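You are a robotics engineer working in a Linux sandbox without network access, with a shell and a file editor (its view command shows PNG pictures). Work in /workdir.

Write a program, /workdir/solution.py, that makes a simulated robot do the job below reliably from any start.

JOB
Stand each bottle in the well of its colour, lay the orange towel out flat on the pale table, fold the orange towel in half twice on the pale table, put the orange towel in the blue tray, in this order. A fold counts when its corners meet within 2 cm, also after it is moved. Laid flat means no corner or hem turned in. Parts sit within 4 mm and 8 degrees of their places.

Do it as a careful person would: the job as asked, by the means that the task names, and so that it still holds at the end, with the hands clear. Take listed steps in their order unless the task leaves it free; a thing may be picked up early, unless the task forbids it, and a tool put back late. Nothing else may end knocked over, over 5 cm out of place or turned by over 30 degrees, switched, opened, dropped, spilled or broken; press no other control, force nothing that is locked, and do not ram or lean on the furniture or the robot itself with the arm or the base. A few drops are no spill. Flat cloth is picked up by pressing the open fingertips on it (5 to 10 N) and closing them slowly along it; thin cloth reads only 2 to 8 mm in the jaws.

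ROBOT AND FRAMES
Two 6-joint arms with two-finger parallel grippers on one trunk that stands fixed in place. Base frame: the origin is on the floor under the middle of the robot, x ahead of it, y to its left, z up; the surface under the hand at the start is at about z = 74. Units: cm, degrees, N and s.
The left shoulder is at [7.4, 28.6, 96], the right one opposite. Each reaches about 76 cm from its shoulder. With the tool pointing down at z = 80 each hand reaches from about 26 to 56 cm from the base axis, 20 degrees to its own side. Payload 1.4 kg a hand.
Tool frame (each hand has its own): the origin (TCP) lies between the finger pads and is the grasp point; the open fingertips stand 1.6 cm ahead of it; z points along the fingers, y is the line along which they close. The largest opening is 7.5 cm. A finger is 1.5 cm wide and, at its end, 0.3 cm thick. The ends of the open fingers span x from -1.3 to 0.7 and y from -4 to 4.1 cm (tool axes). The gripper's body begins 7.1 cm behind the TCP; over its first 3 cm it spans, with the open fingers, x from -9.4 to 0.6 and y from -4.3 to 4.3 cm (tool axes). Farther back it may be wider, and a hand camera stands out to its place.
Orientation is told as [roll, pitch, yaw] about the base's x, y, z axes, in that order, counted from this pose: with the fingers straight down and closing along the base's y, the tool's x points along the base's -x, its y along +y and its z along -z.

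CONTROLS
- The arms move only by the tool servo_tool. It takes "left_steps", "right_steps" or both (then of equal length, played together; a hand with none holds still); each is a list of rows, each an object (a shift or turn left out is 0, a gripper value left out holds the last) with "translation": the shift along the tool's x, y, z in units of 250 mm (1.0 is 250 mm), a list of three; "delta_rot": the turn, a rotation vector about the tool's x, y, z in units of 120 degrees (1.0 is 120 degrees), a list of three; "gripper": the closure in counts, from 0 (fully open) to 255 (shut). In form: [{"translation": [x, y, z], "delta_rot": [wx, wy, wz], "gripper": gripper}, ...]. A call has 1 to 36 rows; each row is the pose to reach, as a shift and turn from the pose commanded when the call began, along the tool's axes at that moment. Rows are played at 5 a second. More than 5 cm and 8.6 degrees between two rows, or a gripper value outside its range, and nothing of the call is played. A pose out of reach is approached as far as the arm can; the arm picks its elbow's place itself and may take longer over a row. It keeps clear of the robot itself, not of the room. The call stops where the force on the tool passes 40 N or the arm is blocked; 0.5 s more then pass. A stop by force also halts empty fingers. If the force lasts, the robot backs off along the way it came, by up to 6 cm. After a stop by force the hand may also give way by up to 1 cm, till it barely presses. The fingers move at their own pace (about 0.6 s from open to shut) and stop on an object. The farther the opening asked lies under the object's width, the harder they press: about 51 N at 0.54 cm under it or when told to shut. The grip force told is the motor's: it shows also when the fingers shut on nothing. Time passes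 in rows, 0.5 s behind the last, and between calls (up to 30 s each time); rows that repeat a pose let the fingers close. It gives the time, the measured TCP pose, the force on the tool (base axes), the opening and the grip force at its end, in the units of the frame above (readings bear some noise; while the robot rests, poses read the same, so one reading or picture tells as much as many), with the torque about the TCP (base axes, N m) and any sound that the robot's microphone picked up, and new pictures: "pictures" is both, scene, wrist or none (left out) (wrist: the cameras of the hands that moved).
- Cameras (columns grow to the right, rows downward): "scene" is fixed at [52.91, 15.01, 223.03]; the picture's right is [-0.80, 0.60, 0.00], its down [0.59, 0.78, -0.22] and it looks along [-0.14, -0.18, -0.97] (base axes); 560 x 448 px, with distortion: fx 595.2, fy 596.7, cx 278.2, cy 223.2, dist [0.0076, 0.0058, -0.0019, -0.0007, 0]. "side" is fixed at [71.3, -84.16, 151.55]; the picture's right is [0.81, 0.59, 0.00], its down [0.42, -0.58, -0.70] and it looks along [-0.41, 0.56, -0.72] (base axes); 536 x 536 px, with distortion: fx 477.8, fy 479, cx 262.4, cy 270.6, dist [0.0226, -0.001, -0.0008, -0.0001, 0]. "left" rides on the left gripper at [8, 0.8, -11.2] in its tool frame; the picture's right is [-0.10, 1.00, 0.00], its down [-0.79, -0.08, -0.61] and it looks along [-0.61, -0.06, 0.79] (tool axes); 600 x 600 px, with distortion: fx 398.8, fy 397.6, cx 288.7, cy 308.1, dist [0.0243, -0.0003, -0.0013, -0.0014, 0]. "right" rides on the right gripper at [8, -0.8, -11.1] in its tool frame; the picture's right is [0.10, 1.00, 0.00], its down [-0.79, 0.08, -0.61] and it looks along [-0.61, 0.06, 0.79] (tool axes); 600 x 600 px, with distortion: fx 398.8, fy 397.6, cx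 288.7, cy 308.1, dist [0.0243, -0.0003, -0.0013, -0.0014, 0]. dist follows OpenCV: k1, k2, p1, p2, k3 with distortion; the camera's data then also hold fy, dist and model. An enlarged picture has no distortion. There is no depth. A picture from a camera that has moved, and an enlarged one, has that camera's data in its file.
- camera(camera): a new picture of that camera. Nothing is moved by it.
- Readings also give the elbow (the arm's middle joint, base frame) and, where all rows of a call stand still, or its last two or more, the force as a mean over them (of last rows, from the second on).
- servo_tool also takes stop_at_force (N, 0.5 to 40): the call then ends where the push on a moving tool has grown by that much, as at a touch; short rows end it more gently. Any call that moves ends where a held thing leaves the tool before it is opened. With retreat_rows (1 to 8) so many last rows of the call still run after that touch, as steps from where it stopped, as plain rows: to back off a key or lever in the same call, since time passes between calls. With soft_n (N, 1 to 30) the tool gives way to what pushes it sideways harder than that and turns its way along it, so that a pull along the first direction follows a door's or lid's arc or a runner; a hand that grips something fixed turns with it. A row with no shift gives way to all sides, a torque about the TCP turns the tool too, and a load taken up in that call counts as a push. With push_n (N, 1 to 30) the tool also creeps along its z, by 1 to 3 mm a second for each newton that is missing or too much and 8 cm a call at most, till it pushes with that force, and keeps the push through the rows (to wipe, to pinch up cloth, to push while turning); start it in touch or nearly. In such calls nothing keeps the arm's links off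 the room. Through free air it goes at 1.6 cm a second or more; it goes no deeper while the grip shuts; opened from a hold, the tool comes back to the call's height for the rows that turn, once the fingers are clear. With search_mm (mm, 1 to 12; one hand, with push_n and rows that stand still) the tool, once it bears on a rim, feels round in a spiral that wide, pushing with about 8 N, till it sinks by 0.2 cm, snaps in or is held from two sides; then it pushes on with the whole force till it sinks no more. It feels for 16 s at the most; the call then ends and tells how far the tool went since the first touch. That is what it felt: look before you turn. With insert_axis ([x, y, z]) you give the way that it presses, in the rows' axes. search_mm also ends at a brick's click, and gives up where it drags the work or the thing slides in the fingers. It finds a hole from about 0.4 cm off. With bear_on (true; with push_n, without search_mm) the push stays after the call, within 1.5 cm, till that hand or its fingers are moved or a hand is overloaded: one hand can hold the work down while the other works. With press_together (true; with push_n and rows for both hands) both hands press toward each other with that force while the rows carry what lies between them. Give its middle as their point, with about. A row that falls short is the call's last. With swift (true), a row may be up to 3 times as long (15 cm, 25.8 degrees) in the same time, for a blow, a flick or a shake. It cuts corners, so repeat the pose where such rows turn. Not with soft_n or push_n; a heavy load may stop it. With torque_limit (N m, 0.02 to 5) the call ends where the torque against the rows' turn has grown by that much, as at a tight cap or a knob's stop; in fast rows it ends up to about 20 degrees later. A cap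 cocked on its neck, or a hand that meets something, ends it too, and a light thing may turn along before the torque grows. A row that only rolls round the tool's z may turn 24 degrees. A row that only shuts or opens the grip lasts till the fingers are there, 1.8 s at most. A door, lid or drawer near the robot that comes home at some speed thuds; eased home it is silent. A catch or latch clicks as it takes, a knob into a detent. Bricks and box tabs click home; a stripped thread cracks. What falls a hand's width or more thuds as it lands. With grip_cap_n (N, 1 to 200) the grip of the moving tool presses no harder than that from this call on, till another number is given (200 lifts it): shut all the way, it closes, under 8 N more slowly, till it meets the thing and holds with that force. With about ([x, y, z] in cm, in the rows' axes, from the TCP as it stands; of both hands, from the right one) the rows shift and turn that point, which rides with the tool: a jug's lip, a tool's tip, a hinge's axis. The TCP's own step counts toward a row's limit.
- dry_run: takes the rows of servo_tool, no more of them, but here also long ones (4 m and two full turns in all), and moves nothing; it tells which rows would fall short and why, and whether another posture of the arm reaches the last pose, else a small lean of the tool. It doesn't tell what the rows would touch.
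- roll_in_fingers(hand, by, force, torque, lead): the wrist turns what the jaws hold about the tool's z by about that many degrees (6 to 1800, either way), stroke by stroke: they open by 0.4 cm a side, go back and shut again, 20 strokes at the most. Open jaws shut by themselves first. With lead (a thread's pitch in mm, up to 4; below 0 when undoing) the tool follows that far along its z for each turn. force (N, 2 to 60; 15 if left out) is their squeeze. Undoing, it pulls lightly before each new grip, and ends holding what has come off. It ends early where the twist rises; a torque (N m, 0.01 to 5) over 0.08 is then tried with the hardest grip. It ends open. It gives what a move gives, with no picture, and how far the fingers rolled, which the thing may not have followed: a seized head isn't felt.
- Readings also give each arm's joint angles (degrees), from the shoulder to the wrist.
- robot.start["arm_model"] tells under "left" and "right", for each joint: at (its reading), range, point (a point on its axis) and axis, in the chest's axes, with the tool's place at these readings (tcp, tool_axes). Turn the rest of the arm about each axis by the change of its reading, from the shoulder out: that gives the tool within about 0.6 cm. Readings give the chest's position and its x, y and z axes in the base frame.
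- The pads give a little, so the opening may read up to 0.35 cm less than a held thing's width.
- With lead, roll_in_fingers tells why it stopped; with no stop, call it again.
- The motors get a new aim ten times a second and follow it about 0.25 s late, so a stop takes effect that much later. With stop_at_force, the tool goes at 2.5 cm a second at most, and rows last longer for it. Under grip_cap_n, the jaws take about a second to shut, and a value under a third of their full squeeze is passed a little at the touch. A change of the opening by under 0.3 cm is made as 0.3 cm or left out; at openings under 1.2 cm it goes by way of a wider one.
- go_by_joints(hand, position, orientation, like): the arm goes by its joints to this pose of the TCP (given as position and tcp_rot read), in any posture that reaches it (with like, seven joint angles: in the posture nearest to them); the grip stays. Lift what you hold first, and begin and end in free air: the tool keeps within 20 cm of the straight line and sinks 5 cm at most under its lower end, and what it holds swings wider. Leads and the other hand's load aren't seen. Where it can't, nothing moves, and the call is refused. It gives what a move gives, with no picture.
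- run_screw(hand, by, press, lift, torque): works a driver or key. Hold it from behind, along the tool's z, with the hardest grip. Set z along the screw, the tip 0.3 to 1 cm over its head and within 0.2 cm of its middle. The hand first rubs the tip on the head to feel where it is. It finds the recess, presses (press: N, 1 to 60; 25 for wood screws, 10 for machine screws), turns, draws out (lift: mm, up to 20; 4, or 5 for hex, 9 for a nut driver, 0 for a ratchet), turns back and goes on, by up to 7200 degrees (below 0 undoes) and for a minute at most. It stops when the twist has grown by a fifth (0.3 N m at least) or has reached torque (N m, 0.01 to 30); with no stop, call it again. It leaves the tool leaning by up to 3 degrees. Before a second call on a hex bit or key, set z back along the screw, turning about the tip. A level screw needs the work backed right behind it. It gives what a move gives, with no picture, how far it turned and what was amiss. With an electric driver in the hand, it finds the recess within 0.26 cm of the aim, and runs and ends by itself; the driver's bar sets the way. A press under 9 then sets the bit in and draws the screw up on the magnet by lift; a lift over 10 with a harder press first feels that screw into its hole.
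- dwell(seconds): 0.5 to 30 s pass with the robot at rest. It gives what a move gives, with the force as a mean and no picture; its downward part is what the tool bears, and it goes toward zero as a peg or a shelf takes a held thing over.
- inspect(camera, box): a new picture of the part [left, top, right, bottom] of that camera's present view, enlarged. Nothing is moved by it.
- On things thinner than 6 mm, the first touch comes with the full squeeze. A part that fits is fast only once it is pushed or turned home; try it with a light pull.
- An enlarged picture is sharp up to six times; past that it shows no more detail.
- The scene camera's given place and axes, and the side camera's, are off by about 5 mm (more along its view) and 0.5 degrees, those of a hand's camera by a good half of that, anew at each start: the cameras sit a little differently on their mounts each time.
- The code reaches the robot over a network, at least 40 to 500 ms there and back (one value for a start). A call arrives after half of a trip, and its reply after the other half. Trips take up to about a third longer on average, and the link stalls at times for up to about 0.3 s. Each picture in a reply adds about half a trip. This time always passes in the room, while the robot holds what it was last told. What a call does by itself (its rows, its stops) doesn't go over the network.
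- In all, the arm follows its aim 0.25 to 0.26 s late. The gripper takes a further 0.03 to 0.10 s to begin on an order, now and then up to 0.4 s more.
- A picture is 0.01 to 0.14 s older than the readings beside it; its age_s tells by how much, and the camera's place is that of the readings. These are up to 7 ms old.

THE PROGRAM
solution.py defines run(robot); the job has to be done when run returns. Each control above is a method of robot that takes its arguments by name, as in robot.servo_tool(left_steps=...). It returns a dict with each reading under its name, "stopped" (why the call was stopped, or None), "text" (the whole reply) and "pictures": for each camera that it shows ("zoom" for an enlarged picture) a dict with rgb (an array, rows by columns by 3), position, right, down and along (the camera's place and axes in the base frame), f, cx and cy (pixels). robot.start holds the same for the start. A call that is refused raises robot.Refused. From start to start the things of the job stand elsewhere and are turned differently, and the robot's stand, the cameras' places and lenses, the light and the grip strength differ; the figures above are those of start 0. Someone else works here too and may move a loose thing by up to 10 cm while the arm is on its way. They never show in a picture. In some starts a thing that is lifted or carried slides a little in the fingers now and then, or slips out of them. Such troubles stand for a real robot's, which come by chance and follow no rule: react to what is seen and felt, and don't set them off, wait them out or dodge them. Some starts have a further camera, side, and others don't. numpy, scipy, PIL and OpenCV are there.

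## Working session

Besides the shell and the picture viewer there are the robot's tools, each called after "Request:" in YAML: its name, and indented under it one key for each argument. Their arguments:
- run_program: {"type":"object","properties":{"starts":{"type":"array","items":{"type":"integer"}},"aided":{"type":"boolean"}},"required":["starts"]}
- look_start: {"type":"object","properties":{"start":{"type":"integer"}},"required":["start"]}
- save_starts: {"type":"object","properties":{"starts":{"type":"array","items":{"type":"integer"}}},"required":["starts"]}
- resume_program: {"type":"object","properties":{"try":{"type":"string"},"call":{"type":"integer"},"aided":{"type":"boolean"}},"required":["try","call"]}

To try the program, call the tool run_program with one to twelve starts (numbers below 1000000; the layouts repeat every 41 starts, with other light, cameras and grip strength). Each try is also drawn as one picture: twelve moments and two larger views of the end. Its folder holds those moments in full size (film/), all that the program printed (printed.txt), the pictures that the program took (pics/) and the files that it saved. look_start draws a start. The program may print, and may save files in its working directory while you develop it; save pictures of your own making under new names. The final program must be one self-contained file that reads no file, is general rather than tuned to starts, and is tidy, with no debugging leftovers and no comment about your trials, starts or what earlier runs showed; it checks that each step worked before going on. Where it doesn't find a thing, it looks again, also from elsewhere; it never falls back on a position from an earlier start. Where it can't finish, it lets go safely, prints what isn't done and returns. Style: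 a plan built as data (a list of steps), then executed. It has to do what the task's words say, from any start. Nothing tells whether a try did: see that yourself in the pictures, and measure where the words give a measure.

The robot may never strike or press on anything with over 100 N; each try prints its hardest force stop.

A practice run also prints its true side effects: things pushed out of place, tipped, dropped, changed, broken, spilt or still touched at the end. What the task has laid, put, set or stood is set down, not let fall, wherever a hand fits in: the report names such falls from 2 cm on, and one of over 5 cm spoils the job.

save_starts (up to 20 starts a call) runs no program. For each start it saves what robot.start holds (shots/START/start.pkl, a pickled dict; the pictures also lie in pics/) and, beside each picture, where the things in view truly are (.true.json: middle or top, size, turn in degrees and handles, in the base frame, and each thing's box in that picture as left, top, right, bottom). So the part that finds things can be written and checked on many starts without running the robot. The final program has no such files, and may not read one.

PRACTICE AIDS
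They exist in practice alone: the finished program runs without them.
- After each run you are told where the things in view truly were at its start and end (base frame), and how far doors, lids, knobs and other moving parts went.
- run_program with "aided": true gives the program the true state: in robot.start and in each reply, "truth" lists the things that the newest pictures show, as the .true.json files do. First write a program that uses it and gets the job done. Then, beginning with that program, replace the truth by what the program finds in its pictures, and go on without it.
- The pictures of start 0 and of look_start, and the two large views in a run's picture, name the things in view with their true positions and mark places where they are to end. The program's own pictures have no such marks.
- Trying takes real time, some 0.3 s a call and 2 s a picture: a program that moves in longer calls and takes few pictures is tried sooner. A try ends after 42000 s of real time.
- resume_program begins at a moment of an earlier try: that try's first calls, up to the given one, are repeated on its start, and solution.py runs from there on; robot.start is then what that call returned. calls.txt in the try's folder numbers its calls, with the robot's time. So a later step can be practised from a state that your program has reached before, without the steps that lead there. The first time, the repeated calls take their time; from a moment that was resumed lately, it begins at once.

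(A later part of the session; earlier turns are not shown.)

```bash
cd /workdir && python3 dev/f12.py 075; python3 dev/g3.py 075; python3 dev/f8.py 075
```

```text
075_start1
    [311 579s]  fold the  L [ 1.6 -0.1  1.0] R [ 0.5  2.1  1.6] wid 29.2 27.1 sides [ 29.4  21.8  28.9  22.6] rag 0.51  | layers [0.52 0.42] [[ 5.01 -2.1   0.47] [4.63 3.9  0.17]] | far edge [ 55.29 -14.92  74.  ] [-13.55   0.16   0.  ] -1.3
    [320 603s]  turn the  L [ 1.6 -0.0  1.0] R [ 0.7  2.1  1.2] wid 29.6 27.5 sides [ 21.4  29.2  22.9  29.5] rag 0.84 
    [338 638s]  fold the  [ 1.3  0.3  0.7] [ 0.1  0.2  1.2] [-0.7 -2.1  3.2]  12 1.3 34 2.5 23 1.2 14 2.2 |0.2 3.1 sides [ 22.0  14.6  22.6  13.9] rag 0.57  | layers [1.01 0.72] [[ 4.23 -2.34  0.68] [4.24 3.52 0.52]] | far edge [ 54.89 -12.21  74.  ] [-0.29  0.12  0.  ] 0.66
    [357 677s]  put the t [ 0.0 -1.5  0.6] [-1.0  0.1 -1.2] [-0.1  0.6 -0.6]  12 1.5 34 1.1 23 1.9 14 0.6 |1.0 2.1 sides [ 14.0  21.9  14.1  21.6] rag 4.12  | layers 0.85 [ 5.19 -3.08  0.71]
075_start10
    [243 426s]  fold the  L [-5.6  0.1  2.8] R [-5.7  1.1  2.4] wid 29.7 28.7 sides [ 29.3  22.4  29.2  21.6] rag 0.85  | layers [0.72 0.58] [[ 4.74 -2.48  0.38] [4.92 3.26 0.33]] | far edge [56.09 -8.93 74.  ] [-12.6    1.95   0.  ] 3.2
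    [252 449s]  turn the  L [-5.5  0.1  2.8] R [-6.1  1.0  2.2] wid 29.7 28.8 sides [ 22.3  29.4  21.1  29.6] rag 0.61 
    [270 482s]  fold the  [-6.1  0.7  1.2] [-11.3  -8.2   1.1] [-1.0 -0.4  1.5]  12 6.2 34 12.9 23 10.3 14 1.1 |13.9 5.2 sides [ 21.8  13.6  21.6  13.4] rag 1.47  | layers [1.22 0.55] [[ 4.21 -2.18  0.42] [4.28 3.33 0.25]] | far edge [55.42 -7.38 74.  ] [-0.   -0.08  0.  ] 1.76
    [289 520s]  put the t [-5.5 -9.2 -0.1] [ 6.2 -1.5 -0.5] [ 6.6 -1.2 -1.2]  12 10.7 34 0.5 23 14.1 14 6.7 |6.4 14.6 sides [ 12.7  20.6  14.1  21.6] rag 1.22  | layers 0.72 [ 5.34 -3.13  0.89]
075_start11
    [190 326s]  fold the  L [-5.1  0.6  3.7] R [-4.3  1.7  1.3] wid 29.1 27.9 sides [ 29.9  20.6  29.1  22.4] rag 0.94  | layers [0.41 0.38] [[ 5.01 -2.13 -0.08] [4.52 4.05 0.4 ]] | far edge [ 56.52 -11.15  74.  ] [-11.86   1.49   0.  ] 1.35
    [199 351s]  turn the  L [-5.0  0.5  3.7] R [-4.2  1.8  1.3] wid 29.3 27.9 sides [ 20.4  29.1  22.1  29.4] rag 0.83 
    [217 386s]  fold the  [-7.0  1.9  0.9] [-6.8  0.4  2.0] [-0.6 -1.6  1.5]  12 7.2 34 6.5 23 1.5 14 1.7 |6.8 7.2 sides [ 22.4  13.5  22.4  13.6] rag 1.75  | layers [0.7 0.78] [[ 4.51 -3.    0.36] [4.25 3.32 0.61]] | far edge [ 55.29 -12.1   74.  ] [ 0.05 -0.15  0.  ] 0.52
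    [236 423s]  put the t [ 7.6 -3.2  1.2] [ 7.2 -2.3 -0.6] [ 0.2 -1.4  1.3]  12 8.2 34 7.0 23 1.0 14 1.4 |7.5 7.6 sides [ 12.3  22.6  13.3  21.8] rag 3.41  | layers 1.01 [ 5.35 -2.67  1.68]
075_start12
    [313 619s]  fold the  L [-0.0  0.1  1.2] R [ 0.3  0.9  1.9] wid 29.5 28.7 sides [ 29.5  22.1  29.1  22.3] rag 0.55  | layers [0.4 0.43] [[ 4.73 -2.2   0.34] [4.46 3.34 0.42]] | far edge [ 56.42 -18.85  74.  ] [-13.34  -0.57   0.  ] -1.11
    [322 641s]  turn the  L [-0.0  0.1  1.2] R [ 0.4  0.9  1.6] wid 29.6 28.8 sides [ 22.2  28.9  22.4  29.6] rag 0.62 
    [340 678s]  fold the  [ 0.1  0.1  0.6] [-1.4  0.7  2.3] [-1.9 -1.1  2.3]  12 0.1 34 1.8 23 1.6 14 2.2 |1.5 2.3 sides [ 22.5  14.4  22.2  14.1] rag 1.01  | layers [0.5 0.65] [[ 4.43 -2.61  0.62] [4.51 3.7  0.65]] | far edge [ 55.54 -12.67  74.  ] [-0.33  0.29  0.  ] 1.61
    [360 720s]  put the t [ 0.5 -2.1  0.0] [ 1.5 -1.2 -2.1] [ 1.5 -1.4 -1.5]  12 2.1 34 0.2 23 1.4 14 2.1 |1.9 1.2 sides [ 15.7  21.8  13.3  21.6] rag 1.34  | layers 1.33 [ 5.72 -4.51  0.83]
    [369 737s]  put the t [ 0.4 -2.0  0.0] [ 1.5 -1.1 -2.1] [ 1.5 -1.3 -1.5]  12 2.1 34 0.2 23 1.5 14 2.0 |1.8 1.3 sides [ 16.0  22.2  13.2  21.8] rag 1.35 
075_start13
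    [276 461s]  fold the  L [-0.4 -0.4  1.8] R [ 0.9  2.5  0.7] wid 29.6 26.7 sides [ 29.6  21.5  29.1  22.3] rag 1.02  | layers [0.3 0.48] [[ 4.89 -2.1   0.73] [4.92 3.59 0.6 ]] | far edge [ 55.76 -11.82  74.  ] [-13.02  -0.41   0.  ] -1.5
    [285 484s]  turn the  L [-0.4 -0.3  1.7] R [ 1.2  2.3  0.7] wid 29.4 26.8 sides [ 20.6  28.9  22.2  29.4] rag 1.23 
    [303 518s]  fold the  [-0.3 -0.1  0.6] [ 0.5  1.2  1.2] [-0.9  0.7  1.9]  12 0.3 34 1.5 23 1.5 14 1.2 |1.3 1.0 sides [ 22.3  14.4  22.7  14.3] rag 0.46  | layers [0.63 0.69] [[ 4.37 -2.79  0.99] [4.13 3.52 0.73]] | far edge [55.08 -9.22 74.  ] [0.57 0.28 0.  ] 2.95
    [322 554s]  put the t [-0.8 -0.8 -1.1] [ 0.6 -0.9 -1.7] [ 0.4  0.2 -0.7]  12 1.1 34 1.1 23 1.3 14 0.4 |1.1 1.5 sides [ 12.9  21.4  14.6  22.0] rag 1.06  | layers 1.14 [ 5.13 -3.79  0.81]
075_start2
075_start3
    [252 470s]  fold the  L [ 1.1  0.3  1.6] R [-0.0  1.7  0.8] wid 29.2 27.9 sides [ 29.4  21.9  29.3  22.6] rag 0.47  | layers [0.46 0.8] [[ 4.78 -3.81  0.48] [4.72 2.6  0.03]] | far edge [ 54.7  -17.97  74.  ] [-13.46   0.25   0.  ] 1.82
    [261 493s]  turn the  L [ 1.0  0.2  1.6] R [-0.2  0.9  1.0] wid 29.5 28.8 sides [ 22.0  29.6  22.4  29.6] rag 0.54 
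    [280 529s]  fold the  [ 1.0  0.4  0.7] [ 0.9  1.7  1.4] [ 0.5 -0.6  2.0]  12 1.0 34 2.3 23 1.3 14 0.7 |1.9 1.1 sides [ 22.1  15.8  22.4  13.7] rag 0.7  | layers [0.87 0.71] [[ 4.93 -3.49  0.79] [4.45 2.66 0.7 ]] | far edge [ 55.8  -14.92  74.  ] [-0.32 -0.11  0.  ] 1.07
    [299 567s]  put the t [-13.9  -2.9  -0.2] [ 0.2 -1.5  1.3] [ 0.2  1.2  0.1]  12 14.2 34 2.7 23 14.1 14 1.2 |1.5 14.6 sides [ 10.0  21.6  12.8  22.2] rag 3.71  | layers 1.24 [ 5.82 -3.4   0.59]
075_start4
    [254 406s]  fold the  L [-5.5  0.8  1.9] R [-6.4  1.1  1.7] wid 29.4 29.1 sides [ 29.4  21.6  29.3  21.6] rag 1.05  | layers [0.75 0.42] [[ 4.94 -2.43  0.58] [4.63 3.39 0.24]] | far edge [56.29 -9.8  74.  ] [-13.43   1.5    0.  ] 1.17
    [263 431s]  turn the  L [-5.5  0.7  1.9] R [-6.4  1.0  1.7] wid 29.5 29.2 sides [ 21.7  29.1  21.7  29.4] rag 1.07 
    [281 464s]  fold the  [-5.8  1.2  1.1] [ -8.8 -10.9   2.4] [-0.8 -0.8  1.7]  12 5.9 34 12.9 23 12.5 14 1.1 |14.0 5.4 sides [ 21.9  13.1  21.6  13.9] rag 1.42  | layers [0.68 0.42] [[ 4.2  -2.19  0.73] [4.01 3.32 0.36]] | far edge [55.72 -9.64 74.  ] [0.17 0.15 0.  ] 2.94
    [298 500s]  put the t [ -1.6 -13.2   0.8] [ 6.7 -2.9 -0.5] [ 7.1 -1.3 -1.3]  12 13.3 34 1.7 23 13.2 14 7.2 |7.3 14.7 sides [ 13.0  21.6  13.8  21.8] rag 1.62  | layers 0.95 [ 5.85 -2.37  0.87]
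075_start5
    [318 609s]  fold the  L [-0.1 -0.4  1.8] R [-0.8 -0.1  1.5] wid 29.2 28.9 sides [ 29.6  22.5  29.1  22.1] rag 0.86  | layers [0.4 0.56] [[ 4.76 -2.48  0.94] [5.1  3.42 0.34]] | far edge [ 55.99 -18.66  74.  ] [-12.92  -1.54   0.  ] -0.91
    [327 634s]  turn the  L [ 0.0 -0.4  1.7] R [-0.8 -0.1  1.2] wid 29.2 28.9 sides [ 22.0  29.1  22.1  29.6] rag 0.89 
    [345 670s]  fold the  [-0.1 -0.4  0.5] [-1.5  0.3  2.0] [-0.8 -2.3  1.5]  12 0.4 34 2.6 23 1.6 14 2.4 |1.6 2.0 sides [ 22.2  14.4  22.1  14.3] rag 1.03  | layers [0.48 0.84] [[ 4.3  -2.3   1.02] [4.19 3.65 0.66]] | far edge [ 54.79 -14.01  74.  ] [-0.14 -0.26  0.  ] -0.51
    [364 711s]  put the t [ 2.1 -3.5  0.6] [ 0.8 -0.9 -1.0] [ 0.8 -1.0 -1.6]  12 4.1 34 0.1 23 2.9 14 1.3 |1.2 2.8 sides [ 15.0  20.0  14.1  22.1] rag 1.87  | layers 1.0 [ 5.28 -3.3   0.76]
    [373 728s]  put the t [ 2.0 -3.6  0.4] [ 0.8 -0.9 -1.0] [ 0.7 -1.0 -1.6]  12 4.1 34 0.1 23 3.0 14 1.2 |1.2 2.9 sides [ 15.3  20.9  13.5  22.1] rag 1.96 
075_start6
    [294 471s]  fold the  L [-5.8 -0.3  1.6] R [-3.0  2.0  4.4] wid 29.4 27.2 sides [ 30.1  21.0  29.2  22.1] rag 0.53  | layers [0.7 0.56] [[ 5.09 -3.3   0.69] [4.31 3.12 0.53]] | far edge [ 55.29 -11.78  74.  ] [-12.39  -1.27   0.  ] -0.48
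    [303 493s]  turn the  L [-5.9 -0.5  1.6] R [-3.3  1.8  4.3] wid 29.7 27.5 sides [ 20.2  29.2  21.8  29.8] rag 0.57 
    [321 524s]  fold the  [ 0.1  6.5  1.0] [ 2.8  5.9  0.7] [-0.8  1.1  1.4]  12 6.5 34 6.0 23 2.8 14 1.3 |6.6 5.4 sides [ 22.3  13.6  20.9  13.8] rag 2.76  | layers [0.86 0.78] [[ 4.4  -2.92  0.76] [4.07 3.59 0.96]] | far edge [56.43 -8.58 74.  ] [-0.12  0.14  0.  ] 0.9
    [480 908s]  fold the  L [-5.5  0.9  1.4] R [-6.7  0.6  1.5] wid 28.9 29.2 sides [ 29.9  22.6  28.7  22.0] rag 1.0  | layers [0.42 0.42] [[ 4.74 -2.94  0.58] [4.91 3.44 0.69]] | far edge [55.15 -9.55 74.  ] [-13.99   0.81   0.  ] 2.48
    [489 930s]  turn the  L [-5.4  0.8  1.4] R [-6.6  0.5  1.6] wid 29.3 29.6 sides [ 21.5  29.3  21.7  29.6] rag 0.84 
    [507 962s]  fold the  [-5.8  1.5  0.8] [-11.3  -6.7   0.7] [-0.1 -1.9  1.3]  12 6.0 34 12.2 23 9.8 14 1.9 |13.1 6.7 sides [ 22.7  13.7  22.0  14.1] rag 1.37  | layers [1.16 0.68] [[ 4.22 -2.28  0.63] [4.13 3.33 0.65]] | far edge [56.46 -7.84 74.  ] [0.17 0.07 0.  ] 2.38
    [526 998s]  put the t [-5.8 -9.1  1.1] [ 6.4 -3.7  0.3] [ 5.9 -1.6 -0.6]  12 10.8 34 2.2 23 13.3 14 6.1 |7.4 13.9 sides [ 12.9  21.6  12.5  21.7] rag 2.41  | layers 0.86 [ 5.43 -2.5   0.8 ]
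    [535 1015s] put the t [-5.8 -9.0  1.1] [ 6.4 -3.7  0.3] [ 5.9 -1.6 -0.6]  12 10.7 34 2.2 23 13.2 14 6.1 |7.4 13.8 sides [ 13.0  21.8  12.8  22.0] rag 2.41 
075_start7
    [379 737s]  fold the  L [ 0.4  1.0  1.8] R [-1.6  1.6  0.9] wid 29.4 28.9 sides [ 29.2  20.6  30.4  20.5] rag 1.04  | layers [0.64 0.38] [[ 4.7  -2.45  0.25] [4.99 3.36 0.49]] | far edge [56.56 -2.65 74.  ] [-12.71   2.09   0.  ] 1.63
    [388 760s]  turn the  L [ 0.3  0.9  1.6] R [-1.9  1.0  0.9] wid 28.5 28.5 sides [ 20.6  29.2  18.7  29.1] rag 0.96 
075_start9
    [274 528s]  fold the  L [ 0.3 -0.6  1.3] R [ 0.2  0.3  1.8] wid 29.5 28.6 sides [ 29.5  22.5  28.9  22.6] rag 0.48  | layers [0.44 0.73] [[ 4.69 -2.41  0.88] [4.47 3.66 0.29]] | far edge [ 55.74 -20.93  74.  ] [-13.32  -0.93   0.  ] -0.18
    [283 552s]  turn the  L [ 0.1 -0.5  1.2] R [ 0.2  0.3  1.8] wid 29.8 29.0 sides [ 22.2  29.5  22.2  29.6] rag 0.57 
    [301 588s]  fold the  [ 0.2 -0.3  0.5] [-0.0  0.4  1.6] [-0.4 -1.6  2.2]  12 0.4 34 2.0 23 0.7 14 1.6 |0.4 1.4 sides [ 22.6  15.1  22.5  13.4] rag 0.81  | layers [0.73 0.77] [[ 4.17 -2.51  0.75] [4.08 3.62 0.68]] | far edge [ 55.19 -15.87  74.  ] [-0.33  0.21  0.  ] 0.53
    [317 624s]  put the t [ 0.5 -2.2  2.1] [ 0.2 -0.6  0.6] [ 0.2  0.2  1.1]  12 2.3 34 0.8 23 1.7 14 0.2 |0.6 2.4 sides [ 15.2  21.9  13.9  22.4] rag 0.87  | layers 1.34 [ 5.27 -3.09  0.99]
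075  1 1 ['-91.0', '-91.0'] [0, 18] l[-0.2  0.6  0.2]F9 r[-0.6  0.7 -0.2]F10  [0.52 0.42] [[ 5.01 -2.1   0.47] [4.63 3.9  0.17]]
075  1 2 ['-92.0', '-90.0'] [-6, 30] l[-0.4  0.2  0.2]F9 r[-0.3  1.0 -0.2]F10  [1.01 0.72] [[ 4.23 -2.34  0.68] [4.24 3.52 0.52]]
075 10 1 ['-92.0', '-91.0'] [-6, 18] l[-0.4  0.5 -0.0]F9 r[-3.5  0.0 -0.2]STOP4  [0.72 0.58] [[ 4.74 -2.48  0.38] [4.92 3.26 0.33]]
075 10 2 ['-91.0', '-89.0'] [-6, 30] l[-0.4  0.4 -0.1]F12 r[-0.3  0.8 -0.5]F7  [1.22 0.55] [[ 4.21 -2.18  0.42] [4.28 3.33 0.25]]
075 11 1 ['-89.0', '-89.0'] [0, 24] l[-0.2  0.5 -0.3]F9 r[-0.6  0.8 -0.0]F7  [0.41 0.38] [[ 5.01 -2.13 -0.08] [4.52 4.05 0.4 ]]
075 11 2 ['-95.0', '-93.0'] [-13, 29] l[-0.1 -0.3 -0.1]F14 r[-0.2  0.8 -0.1]F10  [0.7 0.78] [[ 4.51 -3.    0.36] [4.25 3.32 0.61]]
075 12 1 ['-97.0', '84.0'] [-1, 29] l[-0.4  0.5  0.1]F10 r[-0.7  0.3 -0.1]F14  [0.4 0.43] [[ 4.73 -2.2   0.34] [4.46 3.34 0.42]]
075 12 2 ['-95.0', '-93.0'] [-6, 29] l[-0.2 -0.1  0.2]F10 r[-0.0  1.1 -0.1]F9  [0.5 0.65] [[ 4.43 -2.61  0.62] [4.51 3.7  0.65]]
075 13 1 ['-89.0', '92.0'] [0, 30] l[-0.3  0.6  0.5]F7 r[-0.2  0.4  0.1]F10  [0.3 0.48] [[ 4.89 -2.1   0.73] [4.92 3.59 0.6 ]]
075 13 2 ['-90.0', '-87.0'] [-12, 30] l[-0.2 -0.1  0.5]F10 r[-0.5  1.0 -0.0]F8  [0.63 0.69] [[ 4.37 -2.79  0.99] [4.13 3.52 0.73]]
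075  3 1 ['-96.0', '85.0'] [-24, 6] l[-0.5 -0.6  0.0]F8 r[-0.5 -0.2 -0.2]F17  [0.46 0.8] [[ 4.78 -3.81  0.48] [4.72 2.6  0.03]]
075  3 2 ['-98.0', '-96.0'] [-25, 23] l[ 0.2 -0.5 -0.0]F8 r[-3.5  0.7 -0.2]STOP6  [0.87 0.71] [[ 4.93 -3.49  0.79] [4.45 2.66 0.7 ]]
075  4 1 ['-89.0', '-89.0'] [-6, 12] l[-0.3  0.4  0.3]F10 r[-0.5  0.3 -0.1]F11  [0.75 0.42] [[ 4.94 -2.43  0.58] [4.63 3.39 0.24]]
075  4 2 ['-92.0', '-90.0'] [-6, 30] l[-0.4  0.4  0.3]F11 r[-0.6  0.8 -0.4]F9  [0.68 0.42] [[ 4.2  -2.19  0.73] [4.01 3.32 0.36]]
075  5 1 ['-93.0', '-92.0'] [-6, 12] l[-0.4  0.4  0.7]F11 r[-0.1  0.4  0.0]F4  [0.4 0.56] [[ 4.76 -2.48  0.94] [5.1  3.42 0.34]]
075  5 2 ['-92.0', '-90.0'] [-6, 30] l[-0.3  0.3  0.6]F11 r[-0.4  1.1 -0.1]F7  [0.48 0.84] [[ 4.3  -2.3   1.02] [4.19 3.65 0.66]]
075  6 1 ['-98.0', '83.0'] [-18, 12] l[-0.1 -0.1  0.3]F7 r[-0.8  0.2  0.2]F11  [0.7 0.56] [[ 5.09 -3.3   0.69] [4.31 3.12 0.53]]
075  6 2 ['-94.0', '-92.0'] [-12, 29] l[-0.2 -0.2  0.3]F10 r[-0.5  1.1  0.2]F6  [0.86 0.78] [[ 4.4  -2.92  0.76] [4.07 3.59 0.96]]
075  6 1 ['-95.0', '85.0'] [-6, 24] l[-0.4 -0.1  0.3]F12 r[-0.2  0.3  0.2]F8  [0.42 0.42] [[ 4.74 -2.94  0.58] [4.91 3.44 0.69]]
075  6 2 ['-94.0', '-92.0'] [-6, 29] l[-0.3  0.3  0.2]F11 r[-0.4  0.8 -0.1]F8  [1.16 0.68] [[ 4.22 -2.28  0.63] [4.13 3.33 0.65]]
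075  7 1 ['-92.0', '-91.0'] [-6, 18] l[-0.4  0.5 -0.1]F11 r[-3.3  0.0 -0.0]STOP4  [0.64 0.38] [[ 4.7  -2.45  0.25] [4.99 3.36 0.49]]
075  9 1 ['-92.0', '-92.0'] [-6, 12] l[-0.5  0.5  0.6]F14 r[-0.7  0.6 -0.0]F12  [0.44 0.73] [[ 4.69 -2.41  0.88] [4.47 3.66 0.29]]
075  9 2 ['-94.0', '-92.0'] [-12, 29] l[-0.4  0.2  0.2]F10 r[-0.4  1.1 -0.0]F8  [0.73 0.77] [[ 4.17 -2.51  0.75] [4.08 3.62 0.68]]
075_start1 span25.7 SHAKE1005 DRAW_1268 SHAKE1103 DRAW_1332 FLAT@542s ! ! ! ! ! ! ! ! ! ! ! ! ! ! ! ! ! ! ! ! ! ! ! ! ! !
075_start10 span26.8 SHAKE1211 DRAW_1341 FLAT@389s
075_start11 span24.0 SHAKE1019 DRAW_1339 FLAT@291s
075_start12 ! span25.7 SHAKE748 span24.4 SHAKE1103 DRAW_1343 FLAT@579s
075_start13 ! span26.2 SHAKE1039 ! DRAW_1346 FLAT@422s
075_start2 span25.6 SHAKE1022 DRAW_1269 SHAKE1060 DRAW_1294 SHAKE940 DRAW_1343 SHAKE1009 DRAW_1334 FLAT@612s SHAKE951 DRAW_1333 SHAKE920 DRAW_1206 SHAKE907 !
075_start3 span25.2 SHAKE1015 DRAW_1240 SHAKE958 DRAW_1319 FLAT@431s ! ! ! ! ! ! ! ! ! ! ! ! ! ! ! ! ! ! ! ! ! ! ! ! ! !
075_start4 span26.4 SHAKE1130 DRAW_1348 FLAT@371s
075_start5 span26.4 SHAKE1019 DRAW_1322 SHAKE912 DRAW_1344 FLAT@569s
075_start6 ! ! ! ! ! ! ! ! ! ! ! ! ! ! ! ! ! ! ! ! ! ! ! ! ! ! span26.4 SHAKE999 DRAW_1332 FLAT@420s span25.2 SHAKE893 DRAW_1354
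075_start7 ! ! ! ! ! ! ! span25.9 SHAKE1011 DRAW_1344 FLAT@697s span20.1
075_start9 ! ! ! ! ! ! ! ! ! ! ! ! ! ! ! ! ! ! ! ! ! ! ! ! ! ! span25.1 SHAKE848 DRAW_1334 FLAT@491s
```

```bash
cd /workdir && cat src/p5_bottles.py
```

```text
# ---------------------------------------------------------------- bottles

BOTTLE_SQUEEZE = 40
PAD = np.array([0.0, 0.0, 0.8])
YAWS = np.arange(0, 360, 15)

# The hand, the tool's pose in the bottle's frame, the jaws' opening and where the bottle goes.
Transfer = namedtuple("Transfer", "hand grip opening place")
Held = namedtuple("Held", "hand colour grip")


def joined(a, b):
    """Pose b, given in the frame of pose a, in the base frame."""
    return Pose(a.p + (a.R @ b.p[..., None])[..., 0], a.R @ b.R)


def inverted(pose):
    return Pose(-pose.p @ pose.R, pose.R.T)


def grip_at(height, R):
    return Pose(height * UP - R @ PAD, R)


def aloft(pose):
    return Pose(at_height(pose.p, TRAVEL_Z + 2.5), pose.R)


def search_table(rig, room):
    """Find the wall and the towel; gives points that take in the bottles and their holder."""
    clear_view(rig, Grid((17, -15), (55, 55), 4).points(), room.obstacles())
    view, points = rig.look(TABLE.corners()), TABLE.points()
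    room.wall = room.wall or find_wall(view)

    def where(mask):
        return points[morph(mask_from_above(view, mask, TABLE), cv2.MORPH_OPEN, 2)][::7]

    room.cloth = where(coloured(view, "orange") & broad_patches(view, "orange"))
    white = (norm(tint(view)) < 0.12) & (view.rgb[..., 1] * view.balance[1] > 100)
    things = where(np.any([coloured(view, colour) for colour in COLOURS] + [white], axis=0)
                   & ~broad_patches(view, "pale blue"))
    things = things[np.all((things[:, :2] > [16, -35]) & (things[:, :2] < 72), axis=1)
                    & (local(room.wall, things)[:, 1] < -0.8) & ~behind_arms(rig, things)]
    if not len(things):
        raise Trouble("the bottles are not in sight")
    return (things[:, None] + circle(5, count=8)).reshape(-1, 3)


def survey_bench(rig, room):
    """Find the holder, the board and the bottles in a scene view."""
    raise_hands(rig, room.obstacles())
    if len(room.bottles) < len(COLOURS):
        extent = search_table(rig, room)
    else:
        extent = np.vstack([bottle.p + circle(11, count=8) for bottle in room.bottles.values()]
                           + [placed(room.holder.pose, rectangle(34, 16))])
    clear_view(rig, extent[extent[:, 0] > 16], room.obstacles())
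    view = rig.look(extent)
    room.bottles = {}
    room.holder = find_holder(view)
    room.board = find_board(view, room.holder)
    for colour in COLOURS:
        if not room.held or colour != room.held.colour:
            with contextlib.suppress(Trouble):
                room.bottles[colour] = find_bottle(view, room, colour)


def reach_cost(rig, hand, poses, obstacles, opening):
    """The cost of coming down to these poses from above."""
    rise = aloft(poses).p - poses.p
    return sum(weight * awkwardness(rig, hand, shifted(poses, share * rise), obstacles, opening)
               for share, weight in ((0, 1), (0.35, 0.2), (1, 0.5)))


def plan_transfer(rig, room, colour, leans, spins, height, places, place_costs=0.0):
    """The cost of the easiest way to take a bottle to one of these places, and that way."""
    obstacles, openings, plans = room.obstacles(but=[colour]), (5.0, 3.8), []
    for hand, lean in itertools.product(HANDS, leans):
        grips = grip_at(height, attitude(spins, lean))
        picks = joined(room.bottles[colour], grips)
        taking = np.array([reach_cost(rig, hand, picks, obstacles, opening) + 5 - opening
                           for opening in openings])
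        if np.isinf(taking.min()):
            continue
        ends = joined(places, chosen(grips, 0))
        total = (taking[..., None] + reach_cost(rig, hand, ends, obstacles, 3.9) + place_costs
                 + (norm(inverse(hand, picks)[:, None] - inverse(hand, ends)) / 200) ** 2)
        wide, k, m = np.unravel_index(total.argmin(), total.shape)
        place = joined(chosen(ends, m), inverted(chosen(grips, k)))
        plans.append((total.min() + ((lean - np.median(leans)) / 25) ** 2 + 2 * (hand == "right"),
                      Transfer(hand, chosen(grips, k), openings[wide], place)))
    return min(plans, key=lambda plan: plan[0], default=(np.inf, None))


def colourless(view):
    """Where a view shows the dark fingers, deep shade or a label."""
    dark = (view.rgb * view.balance).max(-1) < 75
    return morph(dark | (norm(tint(view)) < 0.17), cv2.MORPH_OPEN, 2)


def see_bottle(view, room, colour):
    """The misfit and the pose of a resting bottle in a hand camera's view."""
    guess = room.bottles[colour]
    region = np.vstack([circle(BOTTLE_RADIUS + 3, z) for z in (-2, BOTTLE_HEIGHT + 2)])
    mask = bottle_mask(view, colour, room.holder, placed(guess, region))
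    others = [morph(coloured(view, other), cv2.MORPH_OPEN, 7) for other in COLOURS if other != colour]
    hidden = np.any([colourless(view) & ~mask] + others, axis=0)
    misfit, seen = refit_bottle(view, mask, guess, hidden)
    if misfit > 0.6:
        # Something of the same colour shows behind the bottle.
        misfit, seen = refit_bottle(view, patches(mask)[0], guess, hidden)
    dbg("before grip", colour, misfit, seen.p - guess.p); dbg_bottle(view, mask, seen, room)  #dbg
    return misfit, seen


def holds_bottle(rig, room):
    return bool(room.held) and 2.3 < rig.arms[room.held.hand].opening < 3.2


def fetch_bottle(rig, room, colour, transfer):
    """Pick a bottle up and bring it high over its place."""
    hand, bottle = transfer.hand, room.bottles[colour]
    make_way(rig, opposite(hand), room.obstacles())
    pick = joined(bottle, transfer.grip)
    approach(rig, {hand: aloft(pick)}, room.obstacles(), opening=transfer.opening)
    if not rig.arms[hand].camera.shows(local(aloft(pick), placed(bottle, BOTTLE)), 25).all():
        rig.go(hand, shifted(pick, (5.5 if stands(bottle) else 3.5) * UP))
    misfit, seen = see_bottle(rig.hand_view(hand), room, colour)
    pick = joined(seen, transfer.grip)
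    gap = clearance(hand, pick, room.obstacles(but=[colour]), transfer.opening)
    if misfit > 0.6 or norm(seen.p - bottle.p) > 3 or min(gap + 0.5, rig.arms[hand].slack(pick)) < 0:
        raise Trouble(f"the {colour} bottle is not where it was")
    descend(rig, hand, pick, 0.3)
    rig.set_jaws([hand], 0.0, rest=2, grip_cap_n=BOTTLE_SQUEEZE)
    if rig.arms[hand].opening > 2.9:
        rig.call("dwell", seconds=0.7)
    room.held = Held(hand, colour, joined(inverted(seen), rig.arms[hand].pose))
    if not holds_bottle(rig, room):
        raise Trouble(f"the {hand} hand missed the {colour} bottle")
    del room.bottles[colour]
    rig.go(hand, shifted(pick, 1.5 * UP), aloft(pick))
    approach(rig, {hand: aloft(joined(transfer.place, transfer.grip))}, room.obstacles())


def held_pose(rig, room):
    if not holds_bottle(rig, room):
        raise Trouble(f"the {room.held.colour} bottle has left the {room.held.hand} hand")
    return joined(rig.arms[room.held.hand].pose, inverted(room.held.grip))


def lower_bottle(rig, room, place, up):
    """Lower the held bottle to the level of a place or to a touch; gives how far it stays above."""
    hand, arm = room.held.hand, rig.arms[room.held.hand]
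    above = (held_pose(rig, room).p - place.p) @ up
    for level in np.linspace(above, -0.1, 2 + int(max(above, 0) / 1.6))[1:]:
        stopped = rig.move({hand: [shifted(arm.aim, (level - above) * up)]}, speed=3, loaded=True)
        above = (held_pose(rig, room).p - place.p) @ up
        dbg("lowered", level, local(place, held_pose(rig, room).p))  #dbg
        if above > level + (0.25 if arm.force[2] > 7 else 0.45):
            if not stopped:
                rig.move({hand: [shifted(arm.aim, (above - level - 0.1) * up)]}, loaded=True)
            break
    return above


def release_bottle(rig, room, place):
    hand, room.bottles[room.held.colour] = room.held.hand, place
    rig.set_jaws([hand], 3.9, grip_cap_n=200, loaded=True)
    room.held = None
    rig.move({hand: [shifted(rig.arms[hand].aim, z * UP) for z in (1.5, 4.5)]})
    raise_hands(rig, room.obstacles(), [hand])


def set_bottle_down(rig, room, place):
    descend(rig, room.held.hand, shifted(joined(place, room.held.grip), 1.2 * UP), 0.5)
    lower_bottle(rig, room, shifted(place, -0.9 * UP), UP)
    release_bottle(rig, room, place)


def sight_well(rig, room):
    """Fit the holder in the hand's camera, from where the hand and its load do not hide the well."""
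    hand, colour, _ = room.held
    view, start = rig.hand_view(hand), rig.arms[hand].aim
    shifts = combinations(*[(0, -3, 3, -6, 6, -9, 9)] * 2, (0, 5)).T
    ring = placed(room.over_well(colour, 0), circle(RING_RADIUS))
    load = np.vstack([placed(held_pose(rig, room), BOTTLE), rig.arms[hand].tip])
    rows = view.pixel(ring - shifts[:, None])[..., 1]
    seen = (view.shows(ring - shifts[:, None], 10) & (rows < view.pixel(load)[:, 1].min())).mean(1)
    if seen[0] < 0.6:
        poses = Pose(start.p + shifts, np.tile(start.R, (len(shifts), 1, 1)))
        cost = awkwardness(rig, hand, poses, room.obstacles(), 3.0) + norm(shifts) - 40 * seen
        rig.go(hand, chosen(poses, cost.argmin()))
        view = rig.hand_view(hand)
        rig.go(hand, start)
    room.holder = fit_holder(view, room.holder)


def insert_bottle(rig, room, colour):
    """Take a standing bottle to its well, and see that it stands there."""
    over_well = partial(room.over_well, colour)
    cost, transfer = plan_transfer(rig, room, colour, range(-50, 51, 10), YAWS, 4.4,
                                   stacked([over_well(-WELL_DEPTH, yaw) for yaw in YAWS]))
    if np.isinf(cost):
        raise Trouble(f"no grip takes the {colour} bottle to its well")
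    hand, arm = transfer.hand, rig.arms[transfer.hand]
    facing = bearing(transfer.place.R[:, 0] @ room.holder.pose.R)
    dbg("INSERT", colour, cost, hand, transfer.grip.R[:, 2], transfer.opening)  #dbg
    fetch_bottle(rig, room, colour, transfer)
    sight_well(rig, room)
    descend(rig, hand, joined(over_well(1.2, facing), room.held.grip), 0.5)
    with contextlib.suppress(Trouble):
        room.holder = fit_holder(rig.hand_view(hand), room.holder)
    rig.settle(hand, joined(over_well(0.6, facing), room.held.grip), 0.1)
    dbg("aligned", local(over_well(0), held_pose(rig, room).p))  #dbg
    seat, up = over_well(-WELL_DEPTH), room.holder.pose.R[:, 2]
    if lower_bottle(rig, room, seat, up) > 0.8:
        rig.move({hand: [arm.aim]}, rest=2, push_n=6, search_mm=6,
                 insert_axis=(-up @ arm.aim.R).tolist())
        dbg("SEARCHED", local(over_well(0), held_pose(rig, room).p))  #dbg
    if local(seat, held_pose(rig, room).p)[2] > 0.8:
        raise Trouble(f"the {colour} bottle does not go into its well")
    release_bottle(rig, room, seat)
    if not shows_seated(rig.hand_view(hand), room, colour):
        survey_bench(rig, room)


def free_places(room, colour, near, upright):
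    """Poses in which a bottle can be put down with room around it, and a cost for each."""
    radius = BOTTLE_RADIUS if upright else BOTTLE_HEIGHT / 2
    spots = Grid((23, -6), (52, 56), 3).points().reshape(-1, 3)
    grounds = room.ground(spots[:, None] + circle(radius + 1.2, count=12))
    spots = at_height(spots, grounds[:, 0])
    gap = np.min([box_distance(box, spots + 2 * UP) for box in room.obstacles(but=[colour, "board"])]
                 + [room.off_towel(spots)], axis=0)
    cost = 4 * np.clip(1 - (gap - radius) / 7, 0, 1) ** 2 + (norm(spots - near) / 40) ** 2
    fit = (np.ptp(grounds, axis=1) == 0) & (gap > radius + 1.5)
    spot, yaw = combinations(np.flatnonzero(fit), YAWS[::2]).astype(int)
    if upright:
        return Pose(spots[spot], turn_by(yaw[:, None] * UP)), cost[spot]
    return lying_pose(spots[spot], yaw), cost[spot]


def park_bottle(rig, room):
    """Put the held bottle down on a free place."""
    (hand, colour, grip), now = room.held, held_pose(rig, room)
    places, costs = free_places(room, colour, now.p, stands(now))
    costs += reach_cost(rig, hand, joined(places, grip), room.obstacles(), 3.9)
    if np.isinf(costs.min()):
        raise Trouble(f"there is no place to put the {colour} bottle down")
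    place = chosen(places, costs.argmin())
    approach(rig, {hand: aloft(joined(place, grip))}, room.obstacles())
    set_bottle_down(rig, room, place)


def part_bottles(rig, room, colour):
    """Open the fingers in the groove between a lying bottle and its neighbour."""
    middles = {name: placed(bottle, 3 * UP) for name, bottle in room.bottles.items()
               if not stands(bottle)}
    pair = sorted(middles, key=lambda name: norm(middles[name] - middles[colour]))[:2]
    groove = np.mean([middles[name] for name in pair], axis=0) + 1.05 * UP
    flip, lean = combinations((0, 180), range(-40, 41, 10))
    poses = tip_pose(groove, attitude(bearing(room.bottles[colour].R[:, 2]) + flip, lean))
    costs = {hand: awkwardness(rig, hand, poses, room.obstacles(but=pair), 3.0) + (lean / 25) ** 2
             for hand in HANDS}
    hand = min(HANDS, key=lambda name: costs[name].min())
    if not 2 < norm(middles[pair[0]] - middles[pair[-1]]) < 4.8 or np.isinf(costs[hand].min()):
        raise Trouble(f"the {colour} bottle lies where no hand can take it")
    pose = chosen(poses, costs[hand].argmin())
    make_way(rig, opposite(hand), room.obstacles())
    approach(rig, {hand: aloft(pose)}, room.obstacles(), opening=0.0)
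    descend(rig, hand, shifted(pose, 1.2 * UP), 0.2)
    pose = shifted(rig.arms[hand].aim, -1.2 * UP)
    rig.go(hand, pose, opening=[0, 0, 1.3, 1.7, 2.1, 2.5, 2.9], loaded=True)
    rig.hand_view(hand)  #dbg
    rig.go(hand, aloft(pose))
    survey_bench(rig, room)


def plan_righting(rig, room, colour):
    """How to stand a lying bottle on a free place, or else lay it where that can be done."""
    def best(leans, height, places, costs):
        few = np.argsort(costs)[:900]
        return min((plan_transfer(rig, room, colour, sign * leans, [spin], height,
                                  chosen(places, few), costs[few])
                    for sign, spin in ((1, 0), (-1, 180))), key=lambda plan: plan[0])

    near = room.bottles[colour].p
    cost, transfer = best(np.arange(36, 61, 6), 4.4, *free_places(room, colour, near, True))
    if cost < 12:
        return cost, transfer
    places, costs = free_places(room, colour, near, False)
    later = np.min([reach_cost(rig, hand, joined(places, grip_at(4.4, R)),
                               room.obstacles(but=[colour]), 5.0) + (hand == "right")
                    for hand in HANDS for R in (attitude(0, 54), attitude(180, -48))], axis=0)
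    return best(np.arange(60, 121, 15), 3.0, places, costs + 2 * later)


def seat_bottle(rig, room, colour):
    """Stand a bottle in its well, by way of other places if it lies."""
    for _ in range(4):
        if colour not in room.bottles:
            raise Trouble(f"the {colour} bottle is not in sight")
        if stands(room.bottles[colour]):
            insert_bottle(rig, room, colour)
            return
        cost, transfer = plan_righting(rig, room, colour)
        if np.isinf(cost):
            dbg("PART", colour)  #dbg
            part_bottles(rig, room, colour)
        else:
            dbg("STAND", colour, cost, transfer.hand, transfer.grip.R[:, 2], transfer.opening, transfer.place.p, stands(transfer.place))  #dbg
            fetch_bottle(rig, room, colour, transfer)
            set_bottle_down(rig, room, transfer.place)


def all_seated(room):
    return all(map(room.seated, COLOURS))


def seat_next_bottle(rig, room):
    """A well by the wall comes first, then standing bottles, then those with few neighbours."""
    def rank(colour):
        bottle = room.bottles.get(colour)
        if not bottle:
            return 9
        if local(room.wall, room.over_well(colour, 0).p)[1] > -7.5:
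            return -1
        return 0 if stands(bottle) else sum(norm(other.p - bottle.p) < 4.5
                                            for other in room.bottles.values())

    colour = min(itertools.filterfalse(room.seated, COLOURS),
                 key=lambda colour: (room.tries[colour] // 2, rank(colour)))
    room.tries[colour] += 1
    seat_bottle(rig, room, colour)
    if all_seated(room):
        survey_bench(rig, room)
```

```bash
cd /workdir && ls runs/075_start10 | head -30; ls runs/075_start10/film | head -30; sed -n '/STEP fold the towel in half 1/,/STEP turn/p' runs/075_start10/log.txt | cut -c1-260; cat dev/f12.py; cat dev/s2.py
```

```text
cal.pkl
calls.txt
d026_b.jpg
d044_b.jpg
d060_b.jpg
d077_b.jpg
d091_b.jpg
d104_b.jpg
d120_b.jpg
d135_b.jpg
d148_b.jpg
d175_low.jpg
d177_low.jpg
film
film.png
log.txt
pics
printed.txt
solution.py
views.pkl
00_0s.png
01_31s.png
02_55s.png
03_89s.png
04_128s.png
05_164s.png
06_228s.png
07_294s.png
08_389s.png
09_482s.png
10_504s.png
11_520s.png
[224 389s] STEP fold the towel in half 1
[224 389s] in reach 1 2.11
[224 389s] take corners 2.11 {'left': (np.float64(-92.0), array([ 0.05, -0.11, -0.99])), 'right': (np.float64(-91.0), array([ 0.06,  0.31, -0.95]))}
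[225 393s]    mv l tip [25.8   1.64 88.9 ] err [-0.08  0.18 -0.02] 0.57 F [-0.9  1.   0.9] w 6.76   
[225 393s]    mv r tip [ 25.26 -21.25  88.96] err [ 0.   -0.13  0.01] 0.76 F [-0.5 -0.1  0. ] w 6.7   
[226 394s]    mv l tip [26.03  1.44 79.51] err [ 0.15 -0.01  0.07] 0.52 F [0.6 1.4 1.4] w 6.76   
[226 394s]    mv r tip [ 25.28 -21.35  79.56] err [ 0.01 -0.22 -0.01] 0.84 F [0.1 0.4 1.6] w 6.7   
[227 394s] confirm left 2.5 73 0
[227 394s] confirm left -2.5 73 0
[228 394s] confirm right 2.5 73 0
[228 394s] confirm right -2.5 73 0
[229 397s]    mv l tip [26.02  1.6  74.52] err [0.14 0.14 0.08] 0.58 F [-1.3  0.1  0.5] w 6.76   
[229 397s]    mv r tip [ 25.21 -21.39  74.52] err [-0.06 -0.26 -0.05] 0.84 F [0.4 1.1 1.7] w 6.7   
[230 400s]    mv l tip [28.8   1.82 74.26] err [-0.4   0.45 -0.  ] 1.41 F [-3.5  1.5  9.3] w 0.7 {'push_n': 6, 'insert_axis': [0.10438521064158737, -0.05233595624294384, 0.9931589376748559]}  
[231 402s]    mv r tip [ 25.15 -21.26  74.2 ] err [-3.47  0.   -0.18] 0.28 F [-1.2 -4.1  7.6] w 6.7 {'push_n': 6, 'insert_axis': [-0.30859349732391056, -0.052335956242943835, 0.949753126393135]} stopped in row 4 (right hand): the force on the tool passed its l
[232 406s]    mv r tip [ 28.32 -21.07  74.33] err [-0.27  0.12 -0.06] 0.53 F [-2.4  0.8  2.6] w 0.58   ['stops so far: 1, the hardest at 44 N']
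[233 407s]    mv l tip [28.85  1.54 77.79] err [ 0.08 -0.2  -0.09] 1.33 F [ 1.2 -0.8 -0.3] w 0.72   ['stops so far: 1, the hardest at 44 N']
[233 407s]    mv r tip [ 28.17 -20.8   77.78] err [-0.16  0.27 -0.05] 0.26 F [ 1.2 -1.4 -1.7] w 0.58   ['stops so far: 1, the hardest at 44 N']
[233 407s] layers [0.72, 0.58] [array([ 4.74, -2.48,  0.38]), array([4.92, 3.26, 0.33])]
[233 407s]   carry [('l', array([28.77,  1.89, 83.  ]), array([0., 0., 0.])), ('r', array([ 28.31, -21.22,  83.  ]), array([0., 0., 0.]))] 0.04
[233 407s]   carry [('l', array([25.27,  1.96, 94.  ]), array([0., 0., 0.])), ('r', array([ 24.81, -21.15,  94.  ]), array([0., 0., 0.]))] 0.16
[234 410s]    mv l tip [25.69  1.44 93.94] err [ 0.43 -0.54 -0.06] 1.51 F [ 0.6 -0.2 -1.8] w 0.72   ['stops so far: 1, the hardest at 44 N']
[234 410s]    mv r tip [ 24.86 -20.79  93.9 ] err [ 0.05  0.34 -0.11] 0.37 F [-1.7 -1.1 -1.8] w 0.58   ['stops so far: 1, the hardest at 44 N']
[235 410s] far edge [56.09 -8.93 74.  ] [-12.6    1.95   0.  ] 3.2
[235 410s]   carry [('l', array([33.  ,  4.11, 90.  ]), array([0., 0., 0.])), ('r', array([ 31.86, -18.97,  90.  ]), array([0., 0., 0.]))] 0.08
[235 410s]   carry [('l', array([41.99,  3.66, 87.5 ]), array([0., 0., 0.])), ('r', array([ 40.85, -19.42,  87.5 ]), array([0., 0., 0.]))] 0.12
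[235 410s]   carry [('l', array([47.99,  3.36, 80.5 ]), array([0., 0., 0.])), ('r', array([ 46.84, -19.72,  80.5 ]), array([0., 0., 0.]))] 0.07
[236 414s]    mv l tip [48.1   3.49 80.28] err [ 0.12  0.1  -0.22] 1.53 F [-4.6  3.5  0.7] w 0.72   ['stops so far: 1, the hardest at 44 N']
[236 414s]    mv r tip [ 46.7  -19.62  80.4 ] err [-0.14  0.11 -0.1 ] 0.42 F [-2.7  0.1  0.3] w 0.58   ['stops so far: 1, the hardest at 44 N']
[236 414s]   carry [('l', array([50.98,  3.21, 76.  ]), array([0., 0., 0.])), ('r', array([ 49.84, -19.86,  76.  ]), array([0., 0., 0.]))] 0.04
[237 416s]    mv l tip [51.02  3.39 75.78] err [ 0.04  0.16 -0.23] 1.58 F [-5.   2.9  0.5] w 0.72   ['stops so far: 1, the hardest at 44 N']
[237 416s]    mv r tip [ 49.71 -19.83  76.  ] err [-0.12  0.04 -0.  ] 0.37 F [-1.9 -0.4  4.9] w 0.58   ['stops so far: 1, the hardest at 44 N']
[238 418s]    mv l tip [52.2   3.97 75.78] err [-0.09  0.14 -0.37] 1.62 F [ 1.6 -0.1 -1. ] w 5.45   ['stops so far: 1, the hardest at 44 N']
[238 418s]    mv r tip [ 52.32 -19.99  76.04] err [-0.02  0.02 -0.09] 0.27 F [-3.3  1.1  1. ] w 5.51   ['stops so far: 1, the hardest at 44 N']
[239 422s]    mv l tip [52.79  6.27 78.84] err [-0.05  0.2  -0.44] 1.76 F [-2.1  0.6  0.6] w 5.45   ['stops so far: 1, the hardest at 44 N']
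[239 422s]    mv r tip [ 56.79 -19.85  79.96] err [-0.04  0.12 -0.17] 0.64 F [-4.   0.3  0.4] w 5.51   ['stops so far: 1, the hardest at 44 N']
[240 423s]    mv l tip [50.07  8.9  87.74] err [ 0.23 -0.17 -0.27] 1.69 F [ 1.6 -1.4 -0.8] w 5.45   ['stops so far: 1, the hardest at 44 N']
[240 423s]    mv r tip [ 56.88 -20.03  87.69] err [ 0.04 -0.06 -0.31] 0.62 F [-2.4 -0.2 -1.8] w 5.51   ['stops so far: 1, the hardest at 44 N']
[241 426s]    mv l tip [18.7   7.7  98.15] err [-0.3   0.22  0.12] 0.28 F [ 1.3 -1.   1.1] w 5.45   ['stops so far: 1, the hardest at 44 N']
[241 426s]    mv r tip [ 22.68 -49.75  98.  ] err [-0.04  0.18 -0.03] 0.33 F [ 1.7 -1.1  1.6] w 5.51   ['stops so far: 1, the hardest at 44 N']
[242 426s] tray 0.16 [ 44.48 -53.19  74.  ] 11.78
[243 426s] TOWEL area 666.66 at [44.89 -8.82] -2.72 sides [29.26 22.36 29.17 21.57] ragged 0.85 flaws [0.1, 0.1, 1.6, 0.2]
[243 426s]       TRUE [ 49.6 -23.8  76.4  50.7   4.9  76.8  56.3   4.6  74.3  55.3 -25.1  74.3] top 76.9 open 0.51 gaps03,12,01,23 [ 5.85  5.61 28.72 29.72]
[243 426s] STEP turn the halved towel 1
#!/usr/bin/env python3
# f12.py RUNNO...: classic folds. layers 1=FL 2=NL 3=NR 4=FR. after fold 1: (along, left) of top corner minus bottom corner
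import sys,re,os,glob,numpy as np
np.set_printoptions(precision=1,suppress=True,linewidth=220,floatmode='fixed',sign=' ')
def true(l): return np.array(re.search(r'TRUE \[(.*?)\]',l)[1].split(),float).reshape(4,3)
for d in sorted(sum((glob.glob(f'/workdir/runs/{r}*') for r in sys.argv[1:]),[])):
    L=open(d+'/log.txt').read().split('\n');order=None;print(os.path.basename(d),*[l.split('VARIANT')[1] for l in L if 'VARIANT' in l]);tag='';last=None;step=''
    for i,l in enumerate(L):
        if 'STEP' in l: step=re.sub(r'^\[.*?\] STEP ','',l)
        if 'STEP lay' in l: order=None
        if '] layers' in l and 'again' not in step:
            c=last;near=np.argsort(c[:,0])[:2];far=np.argsort(c[:,0])[2:];near=near[np.argsort(-c[near,1])];far=far[np.argsort(-c[far,1])]
            order=[far[0],near[0],near[1],far[1]]
        if order is not None and re.search('TROUBLE|far edge|layers',l): tag+=' | '+re.sub(r'^\[.*?\] |array|np.float64|[(),]','',l)[:70]
        if 'TRUE' in l:
            last=true(l);m=re.search(r'TOWEL area (\S+) at \[(.*?)\] (\S+) sides \[(.*?)\] ragged (\S+)',L[i-1])
            if order is None or not m: continue
            c=last[order];dd=lambda i,j:np.hypot(*(c[i]-c[j])[:2]);S=np.array(m[4].split(),float)
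            if dd(0,3)>15:
                y=(c[0]-c[3])[:2];y/=np.linalg.norm(y);x=np.array([y[1],-y[0]]);r=lambda a,b:np.array([(c[a]-c[b])[:2]@x,(c[a]-c[b])[:2]@y,c[a,2]-74])
                print('   ',l[:11],step[:9],'L',r(1,0),'R',r(2,3),'wid %.1f %.1f'%(dd(0,3),dd(1,2)),'sides',S,'rag',m[5],tag if len(tag)<200 else tag[:200])
            else:
                mid=c.mean(0)[:2]-np.array(m[2].split(),float);ang=np.radians(float(m[3])+90*np.arange(4));D=np.c_[np.cos(ang),np.sin(ang)]
                a=D[(D@mid).argmax()];b=np.array([-a[1],a[0]]);r=c-c[0];q=np.c_[r[:,:2]@a,r[:,:2]@b,r[:,2]]
                print('   ',l[:11],step[:9],*q[1:],' 12 %.1f 34 %.1f 23 %.1f 14 %.1f |%.1f %.1f'%(dd(0,1),dd(2,3),dd(1,2),dd(0,3),dd(0,2),dd(1,3)),'sides',S,'rag',m[5],tag[:200])
            tag=''
#!/usr/bin/env python3
# s2.py cols size run:first:last ... [-- names]
import sys;sys.path.insert(0,'/workdir/dev')
from s import *
a=sys.argv[3:];names=a[a.index('--')+1:] if '--' in a else [];a=a[:a.index('--')] if '--' in a else a
I=[(r.split('start')[1]+':%d%s'%(n,k[0]),im) for r,f,l in (x.split(':') for x in a) for n,im,k in items(r,int(f),int(l),names)]
montage([i[1] for i in I],int(sys.argv[1]),'/workdir/viz/a.jpg',[i[0] for i in I],int(sys.argv[2]));print(len(I))
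```

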